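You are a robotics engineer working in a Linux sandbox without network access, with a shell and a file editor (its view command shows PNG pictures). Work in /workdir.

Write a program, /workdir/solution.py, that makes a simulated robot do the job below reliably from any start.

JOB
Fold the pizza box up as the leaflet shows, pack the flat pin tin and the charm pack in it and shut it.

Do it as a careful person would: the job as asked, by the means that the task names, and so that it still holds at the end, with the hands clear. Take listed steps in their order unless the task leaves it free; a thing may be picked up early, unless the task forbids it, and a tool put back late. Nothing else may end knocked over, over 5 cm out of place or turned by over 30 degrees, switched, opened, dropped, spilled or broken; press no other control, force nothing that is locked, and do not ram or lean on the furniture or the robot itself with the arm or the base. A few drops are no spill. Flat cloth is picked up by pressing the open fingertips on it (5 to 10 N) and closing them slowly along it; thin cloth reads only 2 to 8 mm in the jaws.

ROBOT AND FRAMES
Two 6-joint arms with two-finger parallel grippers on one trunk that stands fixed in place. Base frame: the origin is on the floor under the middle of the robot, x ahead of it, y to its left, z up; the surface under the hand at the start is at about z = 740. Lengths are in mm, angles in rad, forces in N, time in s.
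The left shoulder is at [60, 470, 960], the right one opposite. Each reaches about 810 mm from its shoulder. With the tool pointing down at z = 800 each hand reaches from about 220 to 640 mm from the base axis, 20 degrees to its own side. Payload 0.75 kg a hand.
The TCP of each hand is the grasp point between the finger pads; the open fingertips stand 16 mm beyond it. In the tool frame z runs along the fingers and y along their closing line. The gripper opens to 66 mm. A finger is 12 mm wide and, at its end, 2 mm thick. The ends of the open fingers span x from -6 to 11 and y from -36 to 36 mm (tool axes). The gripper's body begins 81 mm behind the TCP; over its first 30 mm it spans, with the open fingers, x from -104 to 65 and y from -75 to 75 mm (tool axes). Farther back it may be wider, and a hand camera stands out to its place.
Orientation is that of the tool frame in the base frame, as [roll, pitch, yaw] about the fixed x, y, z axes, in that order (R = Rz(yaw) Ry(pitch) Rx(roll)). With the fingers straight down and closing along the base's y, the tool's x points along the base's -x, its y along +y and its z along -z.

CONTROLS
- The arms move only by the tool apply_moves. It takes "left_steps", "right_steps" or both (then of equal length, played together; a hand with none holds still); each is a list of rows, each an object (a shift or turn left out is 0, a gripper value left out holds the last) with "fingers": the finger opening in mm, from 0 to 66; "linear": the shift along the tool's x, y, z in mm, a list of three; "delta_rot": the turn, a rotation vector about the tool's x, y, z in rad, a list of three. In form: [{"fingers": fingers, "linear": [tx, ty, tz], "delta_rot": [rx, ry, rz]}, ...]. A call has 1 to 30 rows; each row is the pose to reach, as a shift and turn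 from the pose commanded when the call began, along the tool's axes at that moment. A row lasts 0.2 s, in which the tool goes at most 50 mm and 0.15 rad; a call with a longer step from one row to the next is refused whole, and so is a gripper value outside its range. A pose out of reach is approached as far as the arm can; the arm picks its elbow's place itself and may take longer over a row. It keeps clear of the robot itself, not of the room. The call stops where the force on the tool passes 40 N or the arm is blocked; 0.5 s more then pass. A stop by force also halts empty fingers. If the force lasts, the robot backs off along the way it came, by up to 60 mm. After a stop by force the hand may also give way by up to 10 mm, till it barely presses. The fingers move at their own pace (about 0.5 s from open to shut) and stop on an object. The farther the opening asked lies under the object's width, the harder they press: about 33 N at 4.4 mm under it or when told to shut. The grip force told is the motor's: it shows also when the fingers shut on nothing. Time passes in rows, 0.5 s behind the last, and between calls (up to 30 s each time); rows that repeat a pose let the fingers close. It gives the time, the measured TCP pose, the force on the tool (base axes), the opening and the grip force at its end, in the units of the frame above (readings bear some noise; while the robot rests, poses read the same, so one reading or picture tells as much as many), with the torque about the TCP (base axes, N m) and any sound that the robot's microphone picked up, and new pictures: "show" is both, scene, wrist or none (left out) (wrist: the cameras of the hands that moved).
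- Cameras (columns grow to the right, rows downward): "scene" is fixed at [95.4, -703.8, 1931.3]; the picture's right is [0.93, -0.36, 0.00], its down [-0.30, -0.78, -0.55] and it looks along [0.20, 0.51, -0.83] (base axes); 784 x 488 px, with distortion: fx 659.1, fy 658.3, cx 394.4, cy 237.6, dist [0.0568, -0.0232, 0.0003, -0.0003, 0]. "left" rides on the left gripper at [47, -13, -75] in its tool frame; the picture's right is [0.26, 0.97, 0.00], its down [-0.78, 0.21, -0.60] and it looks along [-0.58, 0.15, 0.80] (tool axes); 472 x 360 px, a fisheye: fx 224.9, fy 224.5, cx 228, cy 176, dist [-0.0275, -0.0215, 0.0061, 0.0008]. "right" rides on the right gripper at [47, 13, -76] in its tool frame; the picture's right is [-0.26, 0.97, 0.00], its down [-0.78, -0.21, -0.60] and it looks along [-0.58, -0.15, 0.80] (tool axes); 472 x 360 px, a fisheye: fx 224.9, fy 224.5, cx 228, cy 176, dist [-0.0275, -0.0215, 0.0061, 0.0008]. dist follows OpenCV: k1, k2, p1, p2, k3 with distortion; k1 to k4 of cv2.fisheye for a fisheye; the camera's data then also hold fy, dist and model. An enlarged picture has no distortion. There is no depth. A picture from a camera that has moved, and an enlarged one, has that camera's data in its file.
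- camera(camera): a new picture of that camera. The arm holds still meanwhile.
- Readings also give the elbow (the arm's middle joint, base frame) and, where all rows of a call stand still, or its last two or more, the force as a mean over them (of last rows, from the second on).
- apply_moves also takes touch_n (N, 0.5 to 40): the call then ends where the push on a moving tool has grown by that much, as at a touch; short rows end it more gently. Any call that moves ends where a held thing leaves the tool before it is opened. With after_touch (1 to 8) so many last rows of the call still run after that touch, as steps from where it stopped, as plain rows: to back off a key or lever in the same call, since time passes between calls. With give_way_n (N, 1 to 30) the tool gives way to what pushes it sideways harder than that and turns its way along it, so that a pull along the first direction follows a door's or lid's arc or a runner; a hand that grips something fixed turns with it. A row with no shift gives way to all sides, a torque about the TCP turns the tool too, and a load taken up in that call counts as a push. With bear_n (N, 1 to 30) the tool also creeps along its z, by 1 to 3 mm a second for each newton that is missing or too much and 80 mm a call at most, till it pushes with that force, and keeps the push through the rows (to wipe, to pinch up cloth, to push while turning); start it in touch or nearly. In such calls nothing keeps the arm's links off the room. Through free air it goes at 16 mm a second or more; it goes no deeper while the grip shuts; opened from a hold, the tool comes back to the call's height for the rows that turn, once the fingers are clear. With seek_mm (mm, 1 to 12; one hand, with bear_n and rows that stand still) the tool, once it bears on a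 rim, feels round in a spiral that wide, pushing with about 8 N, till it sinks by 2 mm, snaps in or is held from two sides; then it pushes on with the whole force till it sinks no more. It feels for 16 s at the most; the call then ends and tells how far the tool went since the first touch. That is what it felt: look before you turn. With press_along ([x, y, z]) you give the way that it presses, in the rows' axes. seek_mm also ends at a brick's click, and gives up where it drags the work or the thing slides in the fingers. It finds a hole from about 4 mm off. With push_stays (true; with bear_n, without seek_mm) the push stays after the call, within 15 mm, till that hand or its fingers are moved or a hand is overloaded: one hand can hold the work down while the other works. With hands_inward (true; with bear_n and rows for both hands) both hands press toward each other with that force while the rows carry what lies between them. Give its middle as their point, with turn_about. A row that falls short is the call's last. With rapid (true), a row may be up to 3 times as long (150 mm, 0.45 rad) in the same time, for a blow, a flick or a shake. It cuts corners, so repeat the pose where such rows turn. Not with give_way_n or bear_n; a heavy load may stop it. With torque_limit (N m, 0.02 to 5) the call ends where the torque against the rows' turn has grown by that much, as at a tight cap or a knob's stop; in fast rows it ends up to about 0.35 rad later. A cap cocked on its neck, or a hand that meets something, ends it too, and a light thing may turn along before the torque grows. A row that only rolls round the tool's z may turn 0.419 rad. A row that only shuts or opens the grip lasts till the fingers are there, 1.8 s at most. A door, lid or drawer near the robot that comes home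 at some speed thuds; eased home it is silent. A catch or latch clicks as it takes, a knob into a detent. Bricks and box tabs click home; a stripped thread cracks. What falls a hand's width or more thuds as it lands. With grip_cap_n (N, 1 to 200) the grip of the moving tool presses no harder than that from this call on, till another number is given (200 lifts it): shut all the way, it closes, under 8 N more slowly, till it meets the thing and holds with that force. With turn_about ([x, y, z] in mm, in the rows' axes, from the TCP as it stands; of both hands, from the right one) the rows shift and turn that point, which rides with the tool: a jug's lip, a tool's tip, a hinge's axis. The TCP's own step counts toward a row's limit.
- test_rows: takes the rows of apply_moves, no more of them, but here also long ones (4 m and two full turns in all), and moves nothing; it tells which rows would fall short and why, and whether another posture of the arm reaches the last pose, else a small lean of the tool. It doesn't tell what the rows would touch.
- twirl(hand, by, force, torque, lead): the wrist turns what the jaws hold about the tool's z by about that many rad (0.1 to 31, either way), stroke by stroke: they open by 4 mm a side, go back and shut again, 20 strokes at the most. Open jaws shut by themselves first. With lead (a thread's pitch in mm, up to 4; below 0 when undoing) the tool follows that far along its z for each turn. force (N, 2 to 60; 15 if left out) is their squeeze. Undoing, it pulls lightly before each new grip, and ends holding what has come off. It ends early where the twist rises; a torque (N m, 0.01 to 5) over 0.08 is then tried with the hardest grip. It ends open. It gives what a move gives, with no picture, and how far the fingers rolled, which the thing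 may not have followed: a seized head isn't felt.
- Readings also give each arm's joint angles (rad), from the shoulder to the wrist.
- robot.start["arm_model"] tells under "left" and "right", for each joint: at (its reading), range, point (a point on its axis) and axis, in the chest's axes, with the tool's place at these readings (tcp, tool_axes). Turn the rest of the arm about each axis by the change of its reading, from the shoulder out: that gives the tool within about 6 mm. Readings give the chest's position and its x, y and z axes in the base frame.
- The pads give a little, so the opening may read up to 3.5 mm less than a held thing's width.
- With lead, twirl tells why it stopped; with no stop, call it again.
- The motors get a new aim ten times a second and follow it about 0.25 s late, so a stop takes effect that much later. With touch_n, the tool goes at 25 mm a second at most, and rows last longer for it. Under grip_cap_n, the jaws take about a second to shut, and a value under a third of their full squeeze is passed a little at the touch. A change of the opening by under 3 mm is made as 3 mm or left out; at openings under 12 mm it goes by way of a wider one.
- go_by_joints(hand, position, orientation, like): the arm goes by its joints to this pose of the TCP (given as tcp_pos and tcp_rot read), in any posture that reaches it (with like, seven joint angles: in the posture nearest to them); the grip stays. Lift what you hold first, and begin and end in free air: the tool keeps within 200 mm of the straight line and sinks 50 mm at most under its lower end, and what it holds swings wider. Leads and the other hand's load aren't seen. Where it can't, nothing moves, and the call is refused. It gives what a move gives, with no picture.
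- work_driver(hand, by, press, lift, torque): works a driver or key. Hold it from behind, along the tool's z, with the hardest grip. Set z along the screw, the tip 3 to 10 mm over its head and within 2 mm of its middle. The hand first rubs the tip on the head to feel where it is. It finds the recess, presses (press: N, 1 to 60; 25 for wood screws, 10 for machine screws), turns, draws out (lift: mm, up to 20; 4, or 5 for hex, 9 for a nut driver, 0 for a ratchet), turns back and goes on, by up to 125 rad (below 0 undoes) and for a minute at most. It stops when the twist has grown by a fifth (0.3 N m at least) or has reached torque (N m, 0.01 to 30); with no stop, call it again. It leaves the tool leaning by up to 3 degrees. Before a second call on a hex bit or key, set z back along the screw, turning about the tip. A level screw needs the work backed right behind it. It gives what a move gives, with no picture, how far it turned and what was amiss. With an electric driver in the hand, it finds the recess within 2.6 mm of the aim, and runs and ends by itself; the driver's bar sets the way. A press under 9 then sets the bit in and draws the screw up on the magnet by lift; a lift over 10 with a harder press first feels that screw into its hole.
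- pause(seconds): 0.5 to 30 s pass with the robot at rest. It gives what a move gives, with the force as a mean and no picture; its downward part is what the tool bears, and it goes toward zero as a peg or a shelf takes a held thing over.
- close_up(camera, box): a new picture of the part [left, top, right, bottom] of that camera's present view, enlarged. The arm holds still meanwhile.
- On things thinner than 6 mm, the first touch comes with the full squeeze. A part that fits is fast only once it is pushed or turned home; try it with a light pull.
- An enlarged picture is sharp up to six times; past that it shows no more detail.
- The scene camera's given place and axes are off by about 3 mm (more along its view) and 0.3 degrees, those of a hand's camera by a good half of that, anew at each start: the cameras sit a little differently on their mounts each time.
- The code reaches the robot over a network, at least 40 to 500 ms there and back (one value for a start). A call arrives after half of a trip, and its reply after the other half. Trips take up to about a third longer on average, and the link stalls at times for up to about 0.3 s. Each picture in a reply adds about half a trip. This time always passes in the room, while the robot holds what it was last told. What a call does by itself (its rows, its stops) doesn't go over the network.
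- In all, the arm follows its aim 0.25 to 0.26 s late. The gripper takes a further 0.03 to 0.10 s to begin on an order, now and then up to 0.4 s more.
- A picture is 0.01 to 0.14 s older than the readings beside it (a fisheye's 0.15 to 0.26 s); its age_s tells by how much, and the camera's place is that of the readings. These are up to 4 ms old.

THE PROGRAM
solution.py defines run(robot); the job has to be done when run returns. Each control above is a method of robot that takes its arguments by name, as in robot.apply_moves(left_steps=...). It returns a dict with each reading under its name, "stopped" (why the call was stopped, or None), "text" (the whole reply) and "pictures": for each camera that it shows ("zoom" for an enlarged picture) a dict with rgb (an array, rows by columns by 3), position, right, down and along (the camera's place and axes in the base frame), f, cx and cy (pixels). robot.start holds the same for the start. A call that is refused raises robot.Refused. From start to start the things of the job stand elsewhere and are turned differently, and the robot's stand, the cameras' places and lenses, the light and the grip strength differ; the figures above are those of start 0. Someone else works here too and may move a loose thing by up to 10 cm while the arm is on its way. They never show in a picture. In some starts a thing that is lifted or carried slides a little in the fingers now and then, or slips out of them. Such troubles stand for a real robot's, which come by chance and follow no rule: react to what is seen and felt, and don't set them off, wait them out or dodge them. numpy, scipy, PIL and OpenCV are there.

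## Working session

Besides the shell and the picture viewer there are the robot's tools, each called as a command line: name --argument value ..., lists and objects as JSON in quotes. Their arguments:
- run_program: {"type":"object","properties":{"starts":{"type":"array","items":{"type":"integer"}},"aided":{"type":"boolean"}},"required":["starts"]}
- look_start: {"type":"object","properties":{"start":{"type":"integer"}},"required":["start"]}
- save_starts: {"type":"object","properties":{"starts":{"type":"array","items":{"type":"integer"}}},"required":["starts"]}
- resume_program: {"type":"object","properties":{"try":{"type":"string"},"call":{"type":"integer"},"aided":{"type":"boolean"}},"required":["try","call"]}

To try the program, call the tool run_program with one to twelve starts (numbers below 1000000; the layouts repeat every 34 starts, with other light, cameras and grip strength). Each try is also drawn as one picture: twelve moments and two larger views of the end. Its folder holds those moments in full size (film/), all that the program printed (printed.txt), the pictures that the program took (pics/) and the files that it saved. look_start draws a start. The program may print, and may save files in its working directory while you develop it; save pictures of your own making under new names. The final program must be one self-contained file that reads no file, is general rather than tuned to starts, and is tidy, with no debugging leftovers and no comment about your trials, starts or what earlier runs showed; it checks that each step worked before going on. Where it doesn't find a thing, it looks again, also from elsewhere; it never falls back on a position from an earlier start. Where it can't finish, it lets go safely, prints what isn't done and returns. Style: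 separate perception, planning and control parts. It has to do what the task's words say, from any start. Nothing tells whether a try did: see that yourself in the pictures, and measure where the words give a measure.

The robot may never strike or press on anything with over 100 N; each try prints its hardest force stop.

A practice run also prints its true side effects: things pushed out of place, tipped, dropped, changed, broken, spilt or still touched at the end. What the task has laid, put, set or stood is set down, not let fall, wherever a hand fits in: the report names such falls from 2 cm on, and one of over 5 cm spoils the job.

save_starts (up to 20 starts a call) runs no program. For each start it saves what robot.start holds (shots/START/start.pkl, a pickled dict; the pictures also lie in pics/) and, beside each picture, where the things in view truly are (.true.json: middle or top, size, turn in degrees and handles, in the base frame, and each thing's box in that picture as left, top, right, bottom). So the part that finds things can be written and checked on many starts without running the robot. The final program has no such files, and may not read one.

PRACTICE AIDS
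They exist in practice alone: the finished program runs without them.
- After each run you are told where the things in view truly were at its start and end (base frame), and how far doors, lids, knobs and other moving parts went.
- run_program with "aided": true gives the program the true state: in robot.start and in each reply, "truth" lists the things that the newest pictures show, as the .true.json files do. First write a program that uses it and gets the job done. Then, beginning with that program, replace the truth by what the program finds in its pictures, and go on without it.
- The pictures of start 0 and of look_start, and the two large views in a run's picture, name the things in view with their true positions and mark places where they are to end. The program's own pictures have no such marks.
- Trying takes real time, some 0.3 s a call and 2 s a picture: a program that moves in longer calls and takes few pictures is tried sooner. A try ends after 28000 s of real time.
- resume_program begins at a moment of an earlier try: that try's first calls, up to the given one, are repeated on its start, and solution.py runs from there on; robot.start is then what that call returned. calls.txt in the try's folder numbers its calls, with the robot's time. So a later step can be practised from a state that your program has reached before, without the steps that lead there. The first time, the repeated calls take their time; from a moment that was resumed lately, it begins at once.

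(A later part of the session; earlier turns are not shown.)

```bash
cd /workdir && cat src/d_plan.py
```

```text
# ======================================================================== planning

class Unfinished(Exception):
    """A step of the job could not be done."""


class Stance:
    """A way to hold a hand. The jaws close along `outward`, and the hand leans (degrees) `toward` its camera's side.

    edge: the place on the finger's end that does the work, along the tool's x.
    """

    def __init__(self, outward, toward, lean, edge=10.):
        self.outward, self.toward, self.lean, self.edge = outward, toward, rad(lean), edge

    def step(self, at, tilt=0., opening=66., finger=1, **more):
        """Puts the end of the outer pad (1), the inner one (-1) or their middle (0) at a place; tilts the top outward."""
        c, s = np.cos(rad(tilt)), np.sin(rad(tilt))
        R = frame(-(self.outward * s + Z * c) * np.cos(self.lean) - self.toward * np.sin(self.lean), self.outward * c - Z * s)
        flip = np.sign(R[:, 0] @ self.toward)
        point = vec(self.edge, finger * flip * opening / 2, FINGER_END)
        return Step(np.asarray(at, float), R * (flip, flip, 1), point=point, **{'fingers': opening, **more})


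class Crease:
    """A crease that lies on the table, at one place along it, and the width of the card beyond it (or inward of it)."""
    WIDTHS = {'side': 49.5, 'wing': 40.7, 'front wall': 103.6, 'lid': 223.2}

    def __init__(self, name, along, inward=False):
        self.name, self.out, self.width = name, BOX.out[name], self.WIDTHS[name.rstrip('+-')]
        self.origin = BOX.pivot[name] + np.abs(np.cross(self.out, Z)) * along
        if inward:
            self.out, self.width = -self.out, self.width + 2 * self.origin @ self.out

    def radial(self, fold):
        return self.out * np.cos(rad(fold)) + Z * np.sin(rad(fold))

    def normal(self, fold):
        return self.radial(fold + 90)

    def at(self, fold, inset=0., height=0.):
        """A point of the folded card, inset from its edge and above its outer face."""
        return self.origin + (self.width - inset) * self.radial(fold) + (height - BOX.THICK / 2) * self.normal(fold)


def sided(name, s):
    return name + ('+' if s > 0 else '-')


def rest_after(fold):
    """The angle to which a crease springs back from a fold."""
    return max(.6 * (fold - 12), min(fold, 10))


def first_in_reach(arm, plans):
    """The first of these plans, each some lists of steps, that the arm reaches."""
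    for plan in plans:
        if arm.reaches(sum(plan, [])):
            return plan
    raise Stopped('no posture reaches the place')


class Moves:
    """The single manoeuvres. Most come to a place above their work, look there, work, withdraw and look again."""
    NO_PUSH = np.zeros(3)
    BEFORE, BEHIND = Stance(Y, -X, 3, 7), Stance(-Y, -X, 3, 7)
    LOOKOUTS = [(430, 290), (330, 220), (490, 200), (520, 400), (330, 430), (400, 120), (300, 60)]

    def __init__(self, robot):
        self.world = World()
        self.rig = Rig(robot, self.world)
        self.left, self.right = self.rig.arms
        self.move, self.things = self.rig.move, {}

    def picture(self, arm):
        view = self.rig.picture(arm.name)
        self.world.hide_fingers(arm.name, view, arm.opening)
        return view

    def look(self, arm, **doubts):
        """Follows the box with a hand's camera, and gives the fit."""
        self.world.loosen_box(1, .4)
        self.world.loosen_folds(.7)
        return self.world.follow_box(arm.name, arm.q, self.picture(arm), **doubts)

    def stand_back(self, arm, x=0., back=25., height=135.):
        """Takes a hand to where its camera has a wide view of the work."""
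        y = np.clip(arm.aim()[0][1] + back * arm.toward[1], -330, 270)
        self.rig.go(arm, Stance(X, arm.toward, 12).step((x, y, height), finger=0))

    def review(self, arm, expected, spread=4.):
        """Looks at what a manoeuvre has done, and again from elsewhere if the first of the expected folds is not confirmed."""
        world, holder, made, looks = self.world, self.other(arm), list(expected)[:1], []
        world.loosen_box(*((2, 2, holder.aim()[0]) if holder.push.any() else (3, 1.2)))
        world.loosen_folds(1.3)
        before = world.state()
        for place in (None, (-45, 30, 150), (35, 30, 175)):
            if place:
                world.restore(before)
                self.stand_back(arm, *place)
            fit = self.look(arm, expected=expected, spread=spread, doubted=made)
            if fit.confirms(*made) and (fit.as_expected or place):
                return
            looks.append((fit.share() + fit.share(*made), fit.share(), world.state()))
        _, share, state = max(looks, key=lambda look: look[0])
        world.restore(state)
        if share < Fit.GOOD - .05:
            raise Stopped('the box does not look as it should')

    def searches(self):
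        """Seeks the box all over the table with one camera after the other, and tells each time whether it was seen."""
        for aside in (False, True):
            if aside:
                self.look_out(self.right, 420, -420)
            for arm in (None, self.right, self.left):
                view = self.picture(arm) if arm else self.rig.picture('scene')
                pose = self.world.camera(arm.name, arm.q) if arm else (view.position, view.axes)
                place = find_box(view, pose, self.world.folds(), self.world.box()[0])
                if place is not None:
                    self.world.set_box(place, (15, 3) if arm else (7, 1.5))
                yield place is not None

    def look_out(self, arm, x, y):
        """Takes a hand high over a place of the base frame."""
        self.rig.go(arm, Stance(X, arm.toward, 0).step(self.world.into_box(vec(x, y, TABLE + 200), np.eye(3))[0], finger=0))

    def spot(self):
        """Notes and gives the things that the left hand's camera sees."""
        seen = find_things(self.picture(self.left), self.world.camera('left', self.left.q))
        self.things.update(seen)
        return seen

    def find(self, *things, from_here=True):
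        """Looks for things from where the left hand is, and then from one lookout after the other."""
        for place in [None] * from_here + self.LOOKOUTS:
            if place:
                self.look_out(self.left, *place)
            seen = self.spot()
            things = [thing for thing in things if thing not in seen]
            if not things:
                return
        raise Unfinished(f'find the {things[0].name}')

    def fold(self, name):
        return self.world.folds()[name]

    def other(self, arm):
        return self.right if arm is self.left else self.left

    def approach(self, arm, step):
        other = self.other(arm)
        if not other.push.any() and norm(other.aim()[0] - step.at) < 220:
            self.park(other)
        self.rig.go(arm, step)
        if 0 < self.look(arm).share() < Fit.CHANCE and not other.push.any():
            raise Stopped('the box is not where it was')

    def feel(self, arm, height):
        self.world.feel(arm.name, arm.q, arm.point, TABLE + height)

    def lid_is_up(self):
        return self.fold('back wall') + self.fold('lid') > 29

    def park(self, arm):
        y = 270 if arm is self.left else -395 if self.lid_is_up() or arm.aim()[0][1] < -350 else -270
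        step = Stance(X, arm.toward, 15).step((-20, y, 150), finger=0)
        if norm(arm.aim()[0] - step.at) > 30:
            self.rig.go(arm, step)
        if arm.lost:
            self.rig.sync(arm)

    def back_out(self, arm):
        """Opens a hand a little and, if it is in under the lid, draws it out."""
        self.move(arm, Step(push=self.NO_PUSH, fingers=min(66, arm.opening + 8), wait=2))
        at, R = arm.aim()
        if arm is self.right and R[1, 2] > .3 and abs(R[0, 0]) > .8:
            self.move(arm, Step(at + vec(0, -25, 6), pace=8), Step(vec(at[0], min(at[1] - 25, -385), at[2] + 15), pace=20))

    def hold(self, arm, x, y, lean=35., force=26., opening=66.):
        """Holds the card down with both fingertips."""
        def plan(more):
            step = Stance(X, arm.toward, lean + more).step((x, y, BOX.THICK), 0, opening, 0, pace=4)
            return [step.moved(75 * Z)], [step.moved(10 * Z, 20), step, Step(push=-force * Z)]
        if arm.push.any() and norm(arm.aim()[0][:2] - (x, y)) < 10:
            return
        above, down = first_in_reach(arm, map(plan, (0, 5, 10, 15)))
        self.approach(arm, *above)
        self.move(arm, *down)
        self.feel(arm, BOX.THICK)

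    def release(self, arm, expected):
        """Lifts the hand that has held the card, and looks with it."""
        self.move(arm, Step(push=self.NO_PUSH), Step(arm.aim()[0] + 25 * Z, pace=5), Step(arm.aim()[0] + 90 * Z, pace=25))
        self.review(arm, expected, 1.5)

    def drag(self, x, y):
        """Slides the box by its base or its flat lid, so that its middle comes to this place of the base frame."""
        arm, ways = (self.left, ((55, 0), (52, 12), (48, 24))) if self.lid_is_up() else (self.right, ((-62, 0), (-200, 0)))
        [[step]] = first_in_reach(arm, ([[Stance(X, arm.toward, lean, 5).step((0, at, BOX.THICK), finger=0, pace=4)]] for at, lean in ways))
        self.park(self.other(arm))
        self.approach(arm, step.moved(75 * Z))
        at, R = self.world.into_box(vec(x, y, TABLE) + step.at, step.R)
        self.move(arm, step.moved(10 * Z, 20), step, Step(push=-15 * Z))
        self.feel(arm, BOX.THICK)
        self.move(arm, Step(push=-15 * Z + 6 * unit(at - step.at)), Step(at, R, pace=10, wait=1), Step(push=self.NO_PUSH),
                  Step(at + 15 * Z, pace=8), Step(at + 110 * Z))
        self.world.set_box(vec(x, y, 0), (7, 1.5))
        self.review(arm, {})

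    def lift_edge(self, arm, crease, toward, top, grip):
        """Presses a pad against the edge of card that lies flat, and lifts it by friction. The other hand holds."""
        holder, rest = self.other(arm), rest_after(top) - crease.width / 20
        held = holder.push

        def plan(lean):
            def step(fold, inset, force=0., **more):
                push = force * (250 / crease.width * crease.normal(fold) - grip * crease.radial(fold))
                return Stance(crease.out, toward, lean).step(crease.at(fold, inset, .3), max(7 - .8 * fold, -6), 50,
                                                             **{'push': push, 'pace': 8, **more})
            down = [step(0, -4).moved(70 * Z), step(0, -4).moved(10 * Z, 15), step(0, -4, pace=4), Step(push=-3 * Z)]
            bite = [step(0, 0, push=-3 * Z - 6 * crease.out), step(0, 1, push=-3 * Z - grip * crease.out, wait=2)]
            up = [step(a, 1, 1) for a in top * np.linspace(0, 1, 24) ** 2]
            back = [step(a, 1, .6, pace=15) for a in np.linspace(top, rest, 8)] + [step(rest, -10), step(rest, -25).moved(60 * Z, 15)]
            return down, bite, up, back
        self.approach(arm, first_in_reach(arm, map(plan, range(8, 50, 8)))[0][0])
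        down, bite, up, back = first_in_reach(arm, map(plan, range(8, 50, 8)))
        self.move(arm, *down[1:], grip_cap_n=200)
        self.feel(arm, .3)
        self.rig.play({arm: bite, holder: [Step(push=held + .45 * grip * crease.out)]})
        self.move(arm, *up)
        kept = arm.miss() @ crease.radial(top) > -4
        self.rig.play({arm: back, holder: [Step(push=held)]})
        return kept

    def tip_base(self, wall, lean, crease, top=48.):
        """Takes a standing wall by its faces and tips the base up about the crease of a panel that is held down."""
        arm = self.right

        def step(fold, **more):
            upright = Stance(wall.out, -Y, lean, 5).step(wall.at(self.fold(wall.name), 24, 1.5), 5, finger=0)
            R = turn(np.cross(Z, BOX.out[crease]) * rad(fold))
            return Step(BOX.pivot[crease] + R @ (upright.at - BOX.pivot[crease]), R @ upright.R, point=upright.point, **more)
        self.approach(arm, step(0, fingers=36).moved(80 * Z))
        self.move(arm, step(0).moved(35 * Z, 15), step(0, pace=8), Step(fingers=0, wait=4), grip_cap_n=200)
        if not 1.2 < arm.opening < 6:
            raise Stopped('the jaws missed the card')
        self.move(arm, *[step(a, pace=14) for a in np.r_[np.linspace(0, top, 13), top, np.linspace(top, 3, 12)]])
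        self.move(arm, Step(fingers=36, wait=3), step(3).moved(70 * Z, 15))

    def sweep(self, arm, crease, target, most=28.):
        """Pushes a panel that stands off the table over to an angle, with a pad on its outer face."""
        def plan(tilt0, lean):
            start, stance = self.fold(crease.name), Stance(crease.out, arm.toward if crease.out[0] else -X, lean)
            below = min(12, crease.at(start)[2] - 1.5 - max(0, 3 - tilt0))

            def step(fold, off=0., force=1., **more):
                tilt = np.interp(fold, (45, 90), (tilt0, 0))
                if fold < 90 - tilt:
                    at = crease.at(fold) - np.interp(fold, (start + 20, start + 50), (below, 12)) * crease.radial(90 - tilt)
                else:
                    at = crease.at(fold, np.interp(fold, (100, 135), (12, 7)))
                push = crease.normal(max(fold, 72)) * force * np.interp(fold, (20, 60, 90, 135, 165), (8, 6, 7, 11, 16))
                return stance.step(at + off, tilt, push=push, **more)
            come = [step(start, 12 * crease.out + 70 * Z, 0), step(start, 9 * crease.out + 6 * Z, 0, pace=15),
                    step(start, 5 * crease.out, 0, pace=5)]
            over = [step(a, pace=7) for a in np.linspace(start, target, int(abs(target - start) / 7) + 2)] + [Step(wait=1)]
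            back = [step(a, force=0, pace=10) for a in np.linspace(target, 78, int((target - 78) / 10) + 2)]
            return come, over, back + [back[-1].moved(8 * crease.out + 65 * Z, 20)]

        def best():
            return first_in_reach(arm, (plan(*p) for p in ((13, 15), (13, 20), (10, 25), (5, 30), (0, 30), (0, 38), (0, 45), (0, 52))))
        self.approach(arm, best()[0][0])
        come, over, back = best()
        self.move(arm, *come, *over)
        self.rig.insist(arm, most)
        self.move(arm, *back)
        self.stand_back(arm)
        splayed = {ear: -8 for ear, side in BOX.parent.items() if side == crease.name and self.fold(ear) < 10}
        self.review(arm, {crease.name: max(rest_after(target), min(target - 5, 84)), **splayed})

    def turn_ear(self, arm, s, end, target=167.):
        """Turns an ear of a raised side in, well past its place, with a finger that stands upright behind it."""
        side, ear = sided('side', s), sided('front ear' if end > 0 else 'back ear', s)

        def plan(lean, tilt0):
            start, stance = self.fold(ear), Stance(s * X, end * Y, lean, 0)

            def step(fold, wall=82., **more):
                at = BOX.place(ear, vec(s * 104, end * 131.5, 0), {side: wall, ear: fold})[0]
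                at = np.maximum(at - s * X * np.interp(fold, (85, 100), (0, 2.4)), (-np.inf, -np.inf, 13))
                return stance.step(at, np.interp(fold, (50, 100, 150), (tilt0, 0, -12)), np.interp(fold, (95, 125), (66, 0)), **more)
< truncated lines 295-440 >
....5), rad(np.interp(a, (75, 90), (66, 63)))
            lower = upper - np.interp(a, (40, 65), (.01, 50)) * vec(0, np.cos(tilt), np.sin(tilt))
            rise.append(self.straddle(upper, lower, np.interp(a, (30, 90), (2, 6)), pace=5))
        self.rig.play({right: rise, left: [Step(wait=8), Step(push=-2 * Y, wait=3), Step(push=-5 * Y)]})
        self.move(right, *[self.pitch_lid(gape, 7, 2, span) for gape, span in np.linspace((46, 53), (38, 66), 4)])
        self.move(right, *[self.pitch_lid(gape, 7, 3) for gape in (34, 30, 25)])
        self.rig.play({left: [Step(push=self.NO_PUSH), stop.moved(vec(0, 50, 7), 15), stop.moved(vec(0, 60, 125), 20)],
                       right: [self.pitch_lid(20, 1, 3)]})
        if abs(self.felt_gape() - 20) > 8:
            raise Stopped('the lid did not come down')
        self.world.loosen_box(2, 1)
        self.look(left, expected={'back wall': 90, 'lid': 90 - self.felt_gape()}, spread=2.)

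    def tuck_flap(self):
        """Bends the flap in, brings it down behind the front wall and presses the lid home."""
        left, right, bent = self.left, self.right, 108
        gape, flap = 180 - self.fold('back wall') - self.fold('lid'), self.fold('flap')
        self.move(left, self.on_flap(gape, flap, 35, 40, pace=15), self.on_flap(gape, flap, 35, 10, pace=10), self.on_flap(gape, flap, 35))
        for fold, tilt, force in np.linspace((flap, 35, 2), (bent, 50, 6), 6)[1:]:
            self.rig.play({left: [self.on_flap(gape, fold, tilt, inward=force)], right: [self.pitch_lid(20, force, 2)]})
        for a, fold, tilt in np.linspace((gape, bent, 48), (9.5, bent - 4, 42), 5)[1:]:
            self.rig.play({left: [self.on_flap(a, fold, tilt, inward=6, down=1)], right: [self.pitch_lid(a, 6, 4)]})
        at = left.aim()[0]
        self.rig.play({left: [Step(at + vec(0, 8, 1), push=self.NO_PUSH, pace=2), Step(at + vec(0, 15, 6), pace=5)],
                       right: [self.pitch_lid(8, 2, 5)]})
        press = self.BEFORE.step((0, 70, 53), 8, 0, push=-3 * Z, pace=3, wait=2)
        self.move(left, self.BEFORE.step((0, 110, 125), 40, 0, pace=15), press.moved(55 * Z, 15), press.moved(30 * Z, 8), press)
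        self.rig.insist(left, 12)
        at = right.aim()[0]
        self.move(right, Step(push=self.NO_PUSH), Step(at + vec(0, -8, 20), pace=5), Step(at + vec(0, -80, 120), pace=15))
        self.move(left, Step(push=self.NO_PUSH), press.moved(10 * Z, 3), press.moved(vec(0, 40, 90)))
        self.stand_back(left, back=0, height=150)
        self.review(left, {'back wall': 50, 'lid': 54} if self.spot() else {'back wall': 89, 'lid': 91, 'flap': 87})

    def pack(self, thing, x):
        """Takes a thing by its long sides and sets it down in the box."""
        arm, width = self.left, thing.width

        def plan(top, toward, lean):
            take = Stance(np.cross(toward, Z), toward, lean, 5).step((*top[:2], 11), finger=0, pace=5)
            leave = Stance(X, Y, lean, 5).step((x, 0, BOX.THICK + 3), opening=0, finger=0, pace=4)
            return ([take.moved(75 * Z), take.moved(22 * Z, 15), take, take.moved(-7 * Z, 3)],
                    [leave.moved(63 * Z, 25), leave.moved(10 * Z, 12), leave])

        def best():
            top, axes = self.world.into_box(*self.things[thing])
            home = self.world.into_box(arm.chain.shoulder, axes)[0] - top
            ways = sorted((axes @ rot_z(k * np.pi / 2) @ X for k in thing.quarters), key=lambda way: -way @ home)
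            return first_in_reach(arm, (plan(top, way, lean) for lean in (25, 20, 30, 15, 10, 35, 0, 42) for way in ways[:3]))
        for tries in range(4):
            if not tries or norm(arm.aim()[0] - best()[0][0].at) > 15:
                self.rig.go(arm, best()[0][0])
                self.find(thing)
        come, carry = best()
        # It feels for what the thing lies on: the board, or the table.
        self.move(arm, *come, Step(wait=1))
        at = vec(*come[-1].at[:2], 12 if arm.pose()[0][2] > 6.5 else 5)
        if arm.pose()[0][2] > 16:
            raise Stopped(f'a finger came down on the {thing.name}')
        self.move(arm, Step(at, push=self.NO_PUSH, pace=5, wait=1), Step(fingers=0, wait=5), grip_cap_n=15)
        if abs(arm.opening - width) > 6:
            raise Stopped(f'the jaws missed the {thing.name}')
        self.move(arm, Step(at + 20 * Z, pace=10), Step(at + 55 * Z, pace=20), *carry, carrying=True)
        at = carry[-1].at
        self.move(arm, Step(fingers=min(66, width + 8), wait=3), Step(at + 20 * Z, pace=8), Step(at + 70 * Z),
                  Step(vec(0, 45, 125), fingers=66))
        self.review(arm, {})
        self.find(thing)


class Job(Moves):
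    """The steps of the job in the leaflet's order. Each is checked, and tried again where it has not worked."""
    FOLDING_PLACE, CRAMPED_PLACE, PACKING_PLACE = vec(405, -105), vec(400, -116), vec(405, -45)

    def __init__(self, robot):
        super().__init__(robot)
        self.place, self.creases = self.FOLDING_PLACE, ()

    def attempt(self, what, done, action, tries=4):
        """Repeats an action till something is done, and tells whether it is."""
        for _ in range(tries):
            if done():
                break
            try:
                self.bring_box()
                action()
            except Stopped as stop:
                print(f'Trying again to {what}: {stop}')
                self.recover()
        return done()

    def achieve(self, what, done, action):
        if not self.attempt(what, done, action):
            raise Unfinished(what)

    def let_go(self):
        for arm in (self.rig.last, self.other(self.rig.last)):
            for _ in range(3):
                try:
                    self.back_out(arm)
                    self.park(arm)
                    break
                except Stopped as stop:
                    print(f'Trying again to get the {arm.name} hand clear: {stop}')

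    def recover(self):
        """Gets the hands clear and takes stock of the box."""
        self.let_go()
        self.world.loosen_box(5, 2)
        self.world.loosen_folds(3)
        if not (self.take_stock() or any(seen and self.take_stock() for seen in self.searches())):
            raise Unfinished('find the box')

    def take_stock(self):
        return any([self.look(arm, doubted=self.creases).confirms() for arm in self.rig.arms])

    def calibrate(self):
        """Finds the blank, and learns from its pictures how each hand truly stands."""
        self.world.set_box(vec(*self.place, 0), (100, 30))
        for arm in self.rig.arms:
            self.world.see_fingers(arm.name, View(self.rig.robot.start['pictures'][arm.name]), arm.opening)
            self.rig.sync(arm)
        if not any(self.searches()):
            raise Unfinished('find the blank')
        for arm in self.rig.arms:
            self.park(self.other(arm))
            s, away, seen = arm.toward[1], unit((self.world.box()[0] - arm.chain.shoulder) * (1, 1, 0)), 0
            for x, y, z, lean, roll in ((-60, 90, 130, 15, 0), (-40, 140, 70, 30, .8), (-20, 70, 60, 25, -.8),
                                        (0, 120, 160, 10, .4), (-70, 40, 90, 20, -.4), (20, 60, 100, 20, 1.2)):
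                step = Stance(np.cross(Z, away), -away, lean, 5).step((x, s * y, z), finger=0)
                self.move(arm, Step(step.at, step.R @ rot_z(s * roll), point=step.point))
                arm.learn()
                seen += self.world.follow_box(arm.name, arm.q, self.picture(arm)).confirms()
                if seen == 3:
                    break
            else:
                raise Unfinished('find the blank')

    def survey(self):
        self.find(*THINGS, from_here=False)

    def bring_box(self):
        """Slides the box to the working place, where both hands reach all of it."""
        for _ in range(3):
            o, B = self.world.box()
            if max(norm((o[:2] - self.place) / (14, 9)), abs(B[1, 0]) / rad(5)) > (2.5 if self.lid_is_up() else 1):
                self.drag(*self.place)

    def room_at(self, x, y):
        """How far the things to pack are from this place of the base frame."""
        return min(norm(top[:2] - (x, y)) for top, _ in self.things.values())

    def fold_sides(self):
        """A side wall is too narrow to be lifted by its edge: it is held down, and the rest is lifted about its crease."""
        def crease_far():
            self.hold(self.right, 116, -10, 25, opening=24)
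            self.lift_edge(self.left, Crease('side+', 20, inward=True), Y, 48, 14)
            self.release(self.right, {'side+': 10})

        def crease_near():
            self.hold(self.left, -116, 10, 25, opening=24)
            self.tip_base(Crease('side+', -30), 22, 'side-')
            self.release(self.left, {'side-': 11})

        def turn_up(name, crease):
            self.achieve('crease the side walls', lambda: self.fold(name) > 5, crease)
            self.bring_box()
            self.steady_front()
            self.sweep(self.right, Crease(name, -30), 152)
            if self.fold(name) < 15:
                self.world.set_folds({name: 0}, 1)
        room = min(self.room_at(*self.FOLDING_PLACE + (x, 203)) for x in (-80, -40, 0, 40, 80))
        self.place, self.creases = self.FOLDING_PLACE if room > 80 else self.CRAMPED_PLACE, ('side+', 'side-')
        for name, crease in (('side+', crease_far), ('side-', crease_near)):
            self.achieve('fold the side walls up', lambda: self.fold(name) > 70, lambda: turn_up(name, crease))

    def fold_ears(self):
        def turn_in(s, end):
            if end < 0:
                self.steady_front()
            else:
                self.steady_back()
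            self.turn_ear(self.left if end > 0 else self.right, s, end)
        for end, name in ((-1, 'back ear'), (1, 'front ear')):
            for s in (1, -1):
                self.creases = sided('side', s), sided(name, s)
                self.achieve('turn the ears in', lambda: self.fold(sided(name, s)) > 77, lambda: turn_in(s, end))

    def steady_back(self):
        if not self.right.push.any():
            self.park(self.left)
        self.hold(self.right, 0, -66, 30, 26, 20)

    def steady_front(self):
        self.hold(self.left, 0, 105, 35, 26, 20)

    def fold_front(self):
        def set_side(name):
            self.steady_back()
            self.sweep(self.left, Crease(name, 60), 91, 0)

        def lifted():
            return 2 * self.fold('front wall') + self.fold('wall top') + self.fold('inner wall') > 12

        def lift():
            self.release(self.right, {})
            self.hold(self.left, 35, 134, 40, opening=40)
            self.tip_base(Crease('side-', -55), 32, 'front wall')
            self.release(self.left, {'front wall': 9, 'side-': 83})

        def roll():
            self.achieve('crease the front wall', lifted, lift)
            for name in ('side-', 'side+'):
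                self.attempt('stand the side walls upright', lambda: self.fold(name) > 81, lambda: set_side(name), 2)
            self.steady_back()
            self.rig.clicks = 0
            self.roll_over(max((-10, -65, 45), key=lambda x: min(self.room_at(*self.place + (x, 225)), 90)))
            self.latch()

        def latched():
            return self.fold('front wall') > 80 and self.fold('wall top') > 66
        self.creases, places, pressed = ('front wall',), (0, -45, 45) * 2, []

        def press():
            self.press_wall(places[len(pressed)])
            pressed.append(True)
        self.attempt('fold the front wall and latch it', lambda: latched() and pressed and self.rig.clicks >= 2,
                     lambda: press() if latched() else roll(), 6)
        if not latched():
            raise Unfinished('fold the front wall and latch it')
        self.world.fasten(dict.fromkeys(('front wall', 'wall top', 'inner wall', 'side-', 'side+', 'front ear-', 'front ear+'), 89.7))

    def fold_lid_rim(self):
        def lift():
            self.hold(self.left, 0, 15, 20, 26, 50)
            kept = self.lift_edge(self.right, Crease('lid', 0), -X, 70, 11)
            self.stand_back(self.right, height=150)
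            self.review(self.right, {'lid': 21 * kept})

        def turn_up(name, *grasp):
            self.creases = 'lid', name
            self.achieve('lift the lid', lambda: self.fold('lid') + self.fold('back wall') > 13, lift)
            self.hold(self.left, 0, 15, 20, 26, 50)
            self.twist(name, *grasp)

        def set_wing(name):
            self.creases = 'lid', name
            self.hold(self.left, 0, 15, 20, 26, 50)
            self.sweep(self.right, Crease(name, -250), 172)
        self.place = self.PACKING_PLACE
        for s in (-1, 1):
            name, grasp = sided('wing', s), (vec(s * 112, -284, 1.5), unit(vec(-s * .176, 1, 0)), -s * Z, False)
            self.achieve('fold the wings up', lambda: self.fold(name) > 40, lambda: turn_up(name, *grasp))
        self.achieve('fold the flap up', lambda: self.fold('flap') > 40,
                     lambda: turn_up('flap', vec(0, -342, 1.5), unit(vec(.14, 1, 0)), Z, True))
        for name in ('wing+', 'wing-'):
            self.attempt('fold the wings up', lambda: self.fold(name) > 88, lambda: set_wing(name), 3)
            self.achieve('fold the wings up', lambda: self.fold(name) > 80, lambda: set_wing(name))

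    def fold_back(self):
        def stand_up():
            self.hold(self.left, 0, 42, 33, 22, 44)
            self.raise_lid()
        self.creases = ('back wall',)
        self.achieve('raise the back wall', lambda: self.fold('back wall') > 15, stand_up)

    def packed(self, thing):
        return np.abs(self.world.into_box(*self.things[thing])[0][:2]).max() < 52

    def pack_things(self):
        for thing, x in zip(THINGS, (-38, 33)):
            self.achieve(f'pack the {thing.name}', lambda: self.packed(thing), lambda: self.pack(thing, x))

    def shut(self):
        def close():
            self.lower_lid()
            self.tuck_flap()
        self.achieve('shut the lid', lambda: self.fold('back wall') > 83 and self.fold('back wall') + self.fold('lid') > 174, close)


def run(robot):
    job = Job(robot)
    steps = [('find the blank', job.calibrate), ('find the things', job.survey), ('fold the side walls up', job.fold_sides),
             ('turn the ears in', job.fold_ears), ('fold the front wall and latch it', job.fold_front),
             ('fold the wings and the flap up', job.fold_lid_rim), ('raise the back wall', job.fold_back),
             ('pack the things', job.pack_things), ('shut the lid', job.shut)]
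    try:
        while steps:
            steps[0][1]()
            steps.pop(0)
        print('The box is folded, packed and shut.')
    except (Unfinished, Stopped) as failure:
        print(f'Gave up at: {failure}. Not done: {", ".join(what for what, _ in steps)}.')
    finally:
        job.let_go()
```

```bash
cd /workdir && cat src/c_ctl.py && cat src/a_geom.py
```

```text
# ======================================================================== control

class Stopped(Exception):
    """A manoeuvre did not go as planned; it may be tried again."""


class Step:
    """A place in the box's frame for the working point of a hand to go to. What is left out stays as it is.

    R: the tool's axes; push: the force to exert; point: the working point in the tool frame; pace: mm for each row.
    """

    def __init__(self, at=None, R=None, push=None, fingers=None, point=None, pace=40., wait=0):
        self.at, self.R, self.push, self.fingers, self.point = at, R, push, fingers, point
        self.pace, self.wait = pace, wait

    def moved(self, shift, pace=40.):
        return Step(self.at + shift, self.R, None, self.fingers, self.point, pace)


class Arm:
    """Leads a point of one hand along true places, and aims past them by what sag, friction and a push take away."""
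    SAG = vec(0, -2.3, -.1, 0, .3, 0), vec(0, 57.8, 21.9, 108, 55, -148)
    FRICTION = vec(2.7, 5, 6.1, 2.7, 5, 3.8), vec(.2, .585, .5, .23, .1, .06)
    STIFFNESS = vec(250, 260, 500, 55, 100, 30)

    def __init__(self, name, world, reply):
        self.name, self.world, self.chain = name, world, world.chains[name]
        self.toward = Y if name == 'left' else -Y
        self.point, self.push, self.fingers = vec(5, 0, FINGER_END), np.zeros(3), 66.
        self.way, self.trim = np.zeros(6), np.zeros((2, 6))
        self.read(reply)
        self.command, self.goal, self.lost = self.reading, self.q, True

    def read(self, reply):
        name = self.name
        if name + '_tcp_pos' in reply:
            self.reading = vec(*reply[name + '_tcp_pos']), Rotation.from_euler('xyz', reply[name + '_tcp_rot']).as_matrix()
            self.q = self.chain.inverse(*self.reading, np.delete(reply[name + '_joint angles'], 2) * self.chain.mirror)
            self.opening = reply[name + '_opening']

    def pose(self, q=None):
        """The true place of the working point and the tool's true axes."""
        p, R = self.world.into_box(*self.world.tool(self.name, self.q if q is None else q))
        return p + R @ self.point, R

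    def aim(self):
        return self.pose(self.goal)

    def miss(self):
        return self.pose()[0] - self.aim()[0]

    def joints(self, p, R, near):
        o, B = self.world.box()
        return self.world.readings(self.name, o + B @ p, B @ R, near)

    def levers(self, q, point, push):
        return self.chain.levers(q, point, self.world.box()[1] @ push)

    def band(self, q, point, push):
        """The middle and the half width of the band in which each joint comes to rest off its command."""
        bend = self.SAG[1] * self.chain.weight_levers(q) - 1000 * self.levers(q, point, push) / self.STIFFNESS
        return (self.SAG[0] + bend) / 1000, (self.FRICTION[0] + self.FRICTION[1] * np.abs(bend)) / 1000

    def reaches(self, steps):
        """Whether the arm gets through these steps with room to spare in all joints, and is never nearly stretched."""
        now = (*self.aim(), self.point, np.zeros(3))
        for step in steps:
            at, R, point, push = now = [old if new is None else new
                                        for old, new in zip(now, (step.at, step.R, step.point, step.push))]
            q = self.joints(at - R @ point, R, None)
            middle, half = self.band(q, point, push)
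            if q[2] < .73 or (q - middle - half < Chain.LOW + .05).any() or (q - middle + half > Chain.HIGH - .02).any():
                return False
        return True

    def shares(self):
        return np.array([1 + self.way, 1 - self.way]) / 2

    def rows(self, steps):
        """The commanded poses and openings for these steps, one for each row."""
        rows, last = [], self.command
        for step in steps:
            self.point = self.point if step.point is None else step.point
            (p0, R0), f0 = self.aim(), self.push
            p1, R1, f1 = (old if new is None else np.asarray(new, float)
                          for old, new in ((p0, step.at), (R0, step.R), (f0, step.push)))
            self.fingers = self.fingers if step.fingers is None else step.fingers
            swing = rotvec(R0.T @ R1)
            count = int(max(norm(p1 - p0) / step.pace, norm(swing) / min(.13, step.pace / 150), norm(f1 - f0) / 4)) + 1
            for share in np.arange(1, count + 1) / count:
                R = R0 @ turn(swing * share)
                q = self.joints(p0 + (p1 - p0) * share - R @ self.point, R, self.goal)
                self.way = np.clip(self.way + (q - self.goal) / .002, -1, 1)
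                self.goal, self.push = q, f0 + (f1 - f0) * share
                middle, half = self.band(q, self.point, self.push)
                p, R = self.chain.forward(q - middle + self.way * half - (self.shares() * self.trim).sum(0))[:2]
                rest = rotvec(last[1].T @ R)
                parts = int(max(norm(p - last[0]) / 48, norm(rest) / .145)) + 1
                rows += [(last[0] + (p - last[0]) * k / parts, last[1] @ turn(rest * k / parts), self.fingers)
                         for k in range(1, parts + 1)]
                last = p, R
            rows += [(*last, self.fingers)] * step.wait
        return rows

    def relative(self, rows):
        p0, R0 = self.command
        return [dict(linear=((p - p0) @ R0).tolist(), delta_rot=rotvec(R0.T @ R).tolist(), fingers=float(f)) for p, R, f in rows]

    def halted(self, for_good):
        """After a stop the robot commands the pose that it has, with an allowance for sag."""
        self.command = self.chain.forward(self.q - .73 * self.band(self.q, self.point, np.zeros(3))[0])[:2]
        self.lost = True
        if for_good:
            self.goal, self.push = self.q, np.zeros(3)

    def learn(self):
        """Notes, after a free move, by how much each joint missed on its present way."""
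        self.trim = np.clip(self.trim + .4 * self.shares() * (self.q - self.goal), -.006, .006)


class Rig:
    """The robot: plays steps with one hand or both and takes pictures."""
    MOST_ROWS = 30

    def __init__(self, robot, world):
        self.robot, self.world, self.clicks = robot, world, 0
        self.arms = [Arm(name, world, robot.start) for name in ('left', 'right')]
        self.last = self.arms[0]

    def call(self, control, **arguments):
        try:
            reply = getattr(self.robot, control)(**arguments)
        except self.robot.Refused as refusal:
            raise Stopped(f'a call was refused: {refusal}')
        self.clicks += reply['text'].partition('heard:')[2].count('click')
        for arm in self.arms:
            arm.read(reply)
        return reply

    def play(self, plans, carrying=False, **options):
        """Plays each arm's steps, all at once. Card that slides out from between the jaws is no reason to stop."""
        rows, self.last = {arm: arm.rows(steps) for arm, steps in plans.items()}, next(iter(plans))
        while any(rows.values()):
            length = max(map(len, rows.values()))
            rows = {arm: r + r[-1:] * (length - len(r)) for arm, r in rows.items()}
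            done = min(length, self.MOST_ROWS)
            reply = self.call('apply_moves', **{arm.name + '_steps': arm.relative(r[:done]) for arm, r in rows.items()}, **options)
            if reply['stopped']:
                rows = {arm: rows.get(arm, [(*arm.command, arm.fingers)] * length) for arm in self.arms}
                slid = re.search(r'row (\d+).*held thing left', reply['stopped'])
                for arm in self.arms:
                    arm.halted(for_good=carrying or not slid)
                if carrying or not slid:
                    raise Stopped(reply['stopped'])
                done = min(int(slid[1]), done) - 1
            elif 'out of reach' in reply['text']:
                for arm in rows:
                    arm.halted(for_good=True)
                raise Stopped('a pose was out of reach')
            else:
                for arm, r in rows.items():
                    arm.command = r[done - 1][:2]
            rows = {arm: r[done:] for arm, r in rows.items()}

    def move(self, arm, *steps, **options):
        self.play({arm: steps}, **options)

    def go(self, arm, step, over=100.):
        """Takes a hand to a step's place in free air: up, across at that height or higher, and down."""
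        arm.point = vec(5, 0, FINGER_END)
        at, steps = arm.aim()[0], []
        if arm.push.any():
            steps += [Step(push=np.zeros(3)), Step(at + 15 * Z, pace=8)]
        if at[2] < over:
            steps.append(Step(at + max(over - at[2], 15) * Z, pace=25))
        end = arm.joints(step.at - step.R @ step.point, step.R, arm.goal)
        if abs(end[5] - arm.goal[5]) > 1.5:
            # The shortest turn might take the wrist past the end of its range.
            steps.append(Step(np.maximum((at + step.at) / 2, (-np.inf, -np.inf, over)), arm.pose((arm.goal + end) / 2)[1]))
        if step.at[2] < over:
            steps.append(step.moved((over - step.at[2]) * Z))
        self.move(arm, *steps, step.moved(0, 25 if step.at[2] < over else 40))
        arm.learn()

    def insist(self, arm, most):
        """Pushes harder, up to that force, till the hand has got to its aim."""
        along = unit(arm.push)
        give = 1000 * (arm.levers(arm.q, arm.point, along) ** 2 / arm.STIFFNESS).sum()
        while -arm.miss() @ along > .8 and norm(arm.push) < most - .01:
            force = norm(arm.push) + max(2, -arm.miss() @ along / give)
            self.move(arm, Step(push=along * min(force, most), wait=1))

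    def sync(self, arm, lift=15.):
        """Makes the commanded pose known exactly, by going to one in the free air just above the present pose."""
        p, R = arm.reading[0] + lift * Z, arm.reading[1]
        self.call('go_by_joints', hand=arm.name, position=p.tolist(), like=np.insert(arm.q * arm.chain.mirror, 2, 0).tolist(),
                  orientation=Rotation.from_matrix(R).as_euler('xyz').tolist())
        arm.command, arm.goal, arm.push, arm.lost = (p, R), arm.q, np.zeros(3), False
        middle, half = arm.band(arm.q, arm.point, arm.push)
        arm.way = np.clip((arm.chain.inverse(p, R, arm.q) - arm.q + middle) / half, -1, 1)

    def picture(self, name):
        return View(self.call('camera', camera=name)['pictures'][name])
"""Folds a pizza box from its flat blank, packs two things in it and shuts it.

The file has four parts: models (the arms and the box), perception, control and planning.
Lengths are in mm and forces in N; angles are in rad unless their name or use says degrees.
"""
import re
from collections import namedtuple
from types import SimpleNamespace

import cv2
import numpy as np
from scipy.ndimage import gaussian_filter1d
from scipy.spatial.transform import Rotation

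X, Y, Z = np.eye(3)
TABLE = 740.0
FINGER_END = 15.6
rad, deg, norm = np.radians, np.degrees, np.linalg.norm


# ======================================================================== models

def vec(*values):
    return np.array(values, float)


def unit(v):
    return np.asarray(v, float) / norm(v)


def turn(v):
    """The rotation matrix of a rotation vector."""
    return Rotation.from_rotvec(v).as_matrix()


def rotvec(R):
    return Rotation.from_matrix(R).as_rotvec()


def rot_y(a):
    c, s = np.cos(a), np.sin(a)
    return np.array([[c, 0, s], [0, 1, 0], [-s, 0, c]])


def rot_z(a):
    c, s = np.cos(a), np.sin(a)
    return np.array([[c, -s, 0], [s, c, 0], [0, 0, 1]])


def frame(z, y):
    """The tool orientation with the fingers along z and closing as nearly along y as may be."""
    z = unit(z)
    y = unit(y - z * np.dot(y, z))
    return np.c_[np.cross(y, z), y, z]


def wrap(a):
    return (a + np.pi) % (2 * np.pi) - np.pi


class Chain:
    """The kinematics of one arm: waist, shoulder, elbow, forearm roll, wrist pitch, wrist roll."""
    LOW = vec(-3.05, -1.81, .035, -3.05, -1.83, -2.9)
    HIGH = vec(3.05, 1.22, 3.1, 3.05, 2.199, 2.9)
    UPPER, FORE, HAND = vec(59.55, 0, 300), 300., 199.8

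    def __init__(self, name):
        left = name == 'left'
        self.shoulder = vec(60, 470 if left else -470, 960)
        self.mirror = vec(-1, 1, 1, -1, 1, -1) if left else np.ones(6)

    def forward(self, q):
        """The TCP, the tool's axes, and each joint's axis and a point on it."""
        R1 = rot_z(q[0])
        R2 = R1 @ rot_y(q[1])
        R3 = R2 @ rot_y(q[2])
        R4 = R3 @ rot_z(q[3])
        R5 = R4 @ rot_y(q[4])
        elbow = self.shoulder + R2 @ self.UPPER
        wrist = elbow + R3[:, 2] * self.FORE
        axes = np.array([Z, R1[:, 1], R2[:, 1], R3[:, 2], R4[:, 1], R5[:, 2]])
        points = np.array([self.shoulder, self.shoulder, elbow, wrist, wrist, wrist])
        return wrist + R5[:, 2] * self.HAND, R5 @ rot_z(q[5]), axes, points

    def inverse(self, p, R, near=None):
        w = p - R[:, 2] * self.HAND - self.shoulder
        upper, offset = norm(self.UPPER), np.arctan2(self.UPPER[0], self.UPPER[2])
        bend = np.arccos(np.clip((w @ w - upper ** 2 - self.FORE ** 2) / (2 * upper * self.FORE), -1, 1))
        lean = np.arctan2(np.hypot(w[0], w[1]), w[2]) - np.arctan2(self.FORE * np.sin(bend),
                                                                   upper + self.FORE * np.cos(bend))
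        arm = vec(np.arctan2(w[1], w[0]), lean - offset, bend + offset)
        M = (rot_z(arm[0]) @ rot_y(lean + bend)).T @ R
        a, b, c = np.arctan2(M[1, 2], M[0, 2]), np.arccos(np.clip(M[2, 2], -1, 1)), np.arctan2(M[2, 1], -M[2, 0])
        both = np.r_[arm, a, b, c], np.r_[arm, wrap(a + np.pi), -b, wrap(c + np.pi)]
        return both[0] if near is None else min(both, key=lambda q: np.abs(q - near).sum())

    def levers(self, q, point, direction):
        """The lever (m) about each joint of a force on a point that is given in the tool frame."""
        p, R, axes, points = self.forward(q)
        return np.einsum('ij,ij->i', np.cross(p + R @ point - points, direction), axes) / 1000

    def weight_levers(self, q):
        return self.levers(q, vec(10, 0, -110), -Z)


def mirrored(half):
    return half + [(-x, y) for x, y in half[::-1]]


class Box:
    """The blank as a tree of stiff panels. Its frame lies under the middle of the base, y toward the front wall."""
    THICK = 3.
    # name: parent, a point of the crease, the direction away from it, the outline (clockwise; * for each side)
    PANELS = {
        'base': (None, None, None, mirrored([(91.5, 96.5), (91.5, -96.5)])),
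        'side*': ('base', (91.5, 0), (1, 0), [(91.5, 93.5), (141, 93.5), (141, -93.5), (91.5, -93.5)]),
        'front ear*': ('side*', (0, 93.5), (0, 1), [(95, 153.7), (129.3, 153.7), (139, 133.6), (139, 93.5), (95, 93.5)]),
        'back ear*': ('side*', (0, -93.5), (0, -1),
                      [(95, -93.5), (139, -93.5), (139, -130.7), (128, -149.8), (95, -149.8)]),
        'front wall': ('base', (0, 96.5), (0, 1), mirrored([(93.4, 145.5), (93.4, 96.5)])),
        'wall top': ('front wall', (0, 145.5), (0, 1), mirrored([(88.9, 152.5), (88.9, 145.5)])),
        'inner wall': ('wall top', (0, 152.5), (0, 1), mirrored([(86.3, 200.1), (88.6, 152.5)])),
        'back wall': ('base', (0, -96.5), (0, -1), mirrored([(92, -96.5), (92, -146)])),
        'lid': ('back wall', (0, -146), (0, -1), mirrored([(87.3, -146), (87.3, -328.7)])),
        'wing*': ('lid', (87.3, 0), (1, 0), [(87.3, -152.7), (95.3, -152.7), (108.5, -164.2), (119, -180.7),
                                             (128, -198.8), (128, -307), (87.3, -322.5)]),
        'flap': ('lid', (0, -328.7), (0, -1), mirrored([(81.6, -328.7), (70.4, -369.2)])),
    }

    def __init__(self):
        self.parent, self.pivot, self.out, self.outline = {}, {}, {}, {}
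        for key, (parent, pivot, out, outline) in self.PANELS.items():
            for s in (-1, 1) if '*' in key else (1,):
                mark = '+' if s > 0 else '-'
                name = key.replace('*', mark)
                self.outline[name] = (np.array(outline) * (s, 1))[::s]
                if parent:
                    self.parent[name] = parent.replace('*', mark)
                    self.pivot[name] = vec(s * pivot[0], pivot[1], self.THICK / 2)
                    self.out[name] = vec(s * out[0], out[1], 0)
        self.names = list(self.outline)

    def poses(self, folds):
        """For each panel (R, t), which take its points from the flat blank to where these folds (degrees) put them."""
        poses = {'base': (np.eye(3), np.zeros(3))}
        for name, parent in self.parent.items():
            R, t = poses[parent]
            fold = turn(np.cross(self.out[name], Z) * rad(folds.get(name, 0.)))
            poses[name] = R @ fold, t + R @ (self.pivot[name] - fold @ self.pivot[name])
        return poses

    def place(self, panel, point, folds):
        """Where a point of the flat blank comes to lie, and how its panel is turned."""
        R, t = self.poses(folds)[panel]
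        return R @ point + t, R

    @staticmethod
    def rests(crease):
        """The ways in which a crease, with those that are folded together with it, may come to rest."""
        if crease in ('front wall', 'wall top', 'inner wall'):
            names = 'front wall', 'wall top', 'inner wall'
            folds = (0, 0, 0), (20, 5, 5), (48, 10, 8), (53, 40, 6), (50, 45, 40), (52, 35, 70), (90, 80, 100)
        elif crease in ('back wall', 'lid'):
            names, folds = ('back wall', 'lid'), ((0, 0), (0, 20), (0, 40), (25, 20), (45, 30), (50, 50), (70, 60), (88, 75), (89, 91))
        else:
            names, folds = (crease,), [(a,) for a in range(-5, 96, 20)]
        return [dict(zip(names, f)) for f in folds]

    def carries(self, name, panel):
        """Whether the crease of the first panel moves the second."""
        while panel != 'base' and panel != name:
            panel = self.parent[panel]
        return panel == name


BOX = Box()

# colour: weights of red, green and blue that bring it out; stripes: where it has that colour, across its width;
# quarters: the quarter turns from its length along which a hand may come to take it
Thing = namedtuple('Thing', 'name length width colour stripes quarters')
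THINGS = (Thing('flat pin tin', 75, 48, (-.6, -.4, 1), ((-24, 24),), (0, 2)),
          Thing('charm pack', 57, 57, (-1.7, 1.7, 0), ((-28.5, -15), (15, 28.5)), (0, 1, 2, 3)))
```

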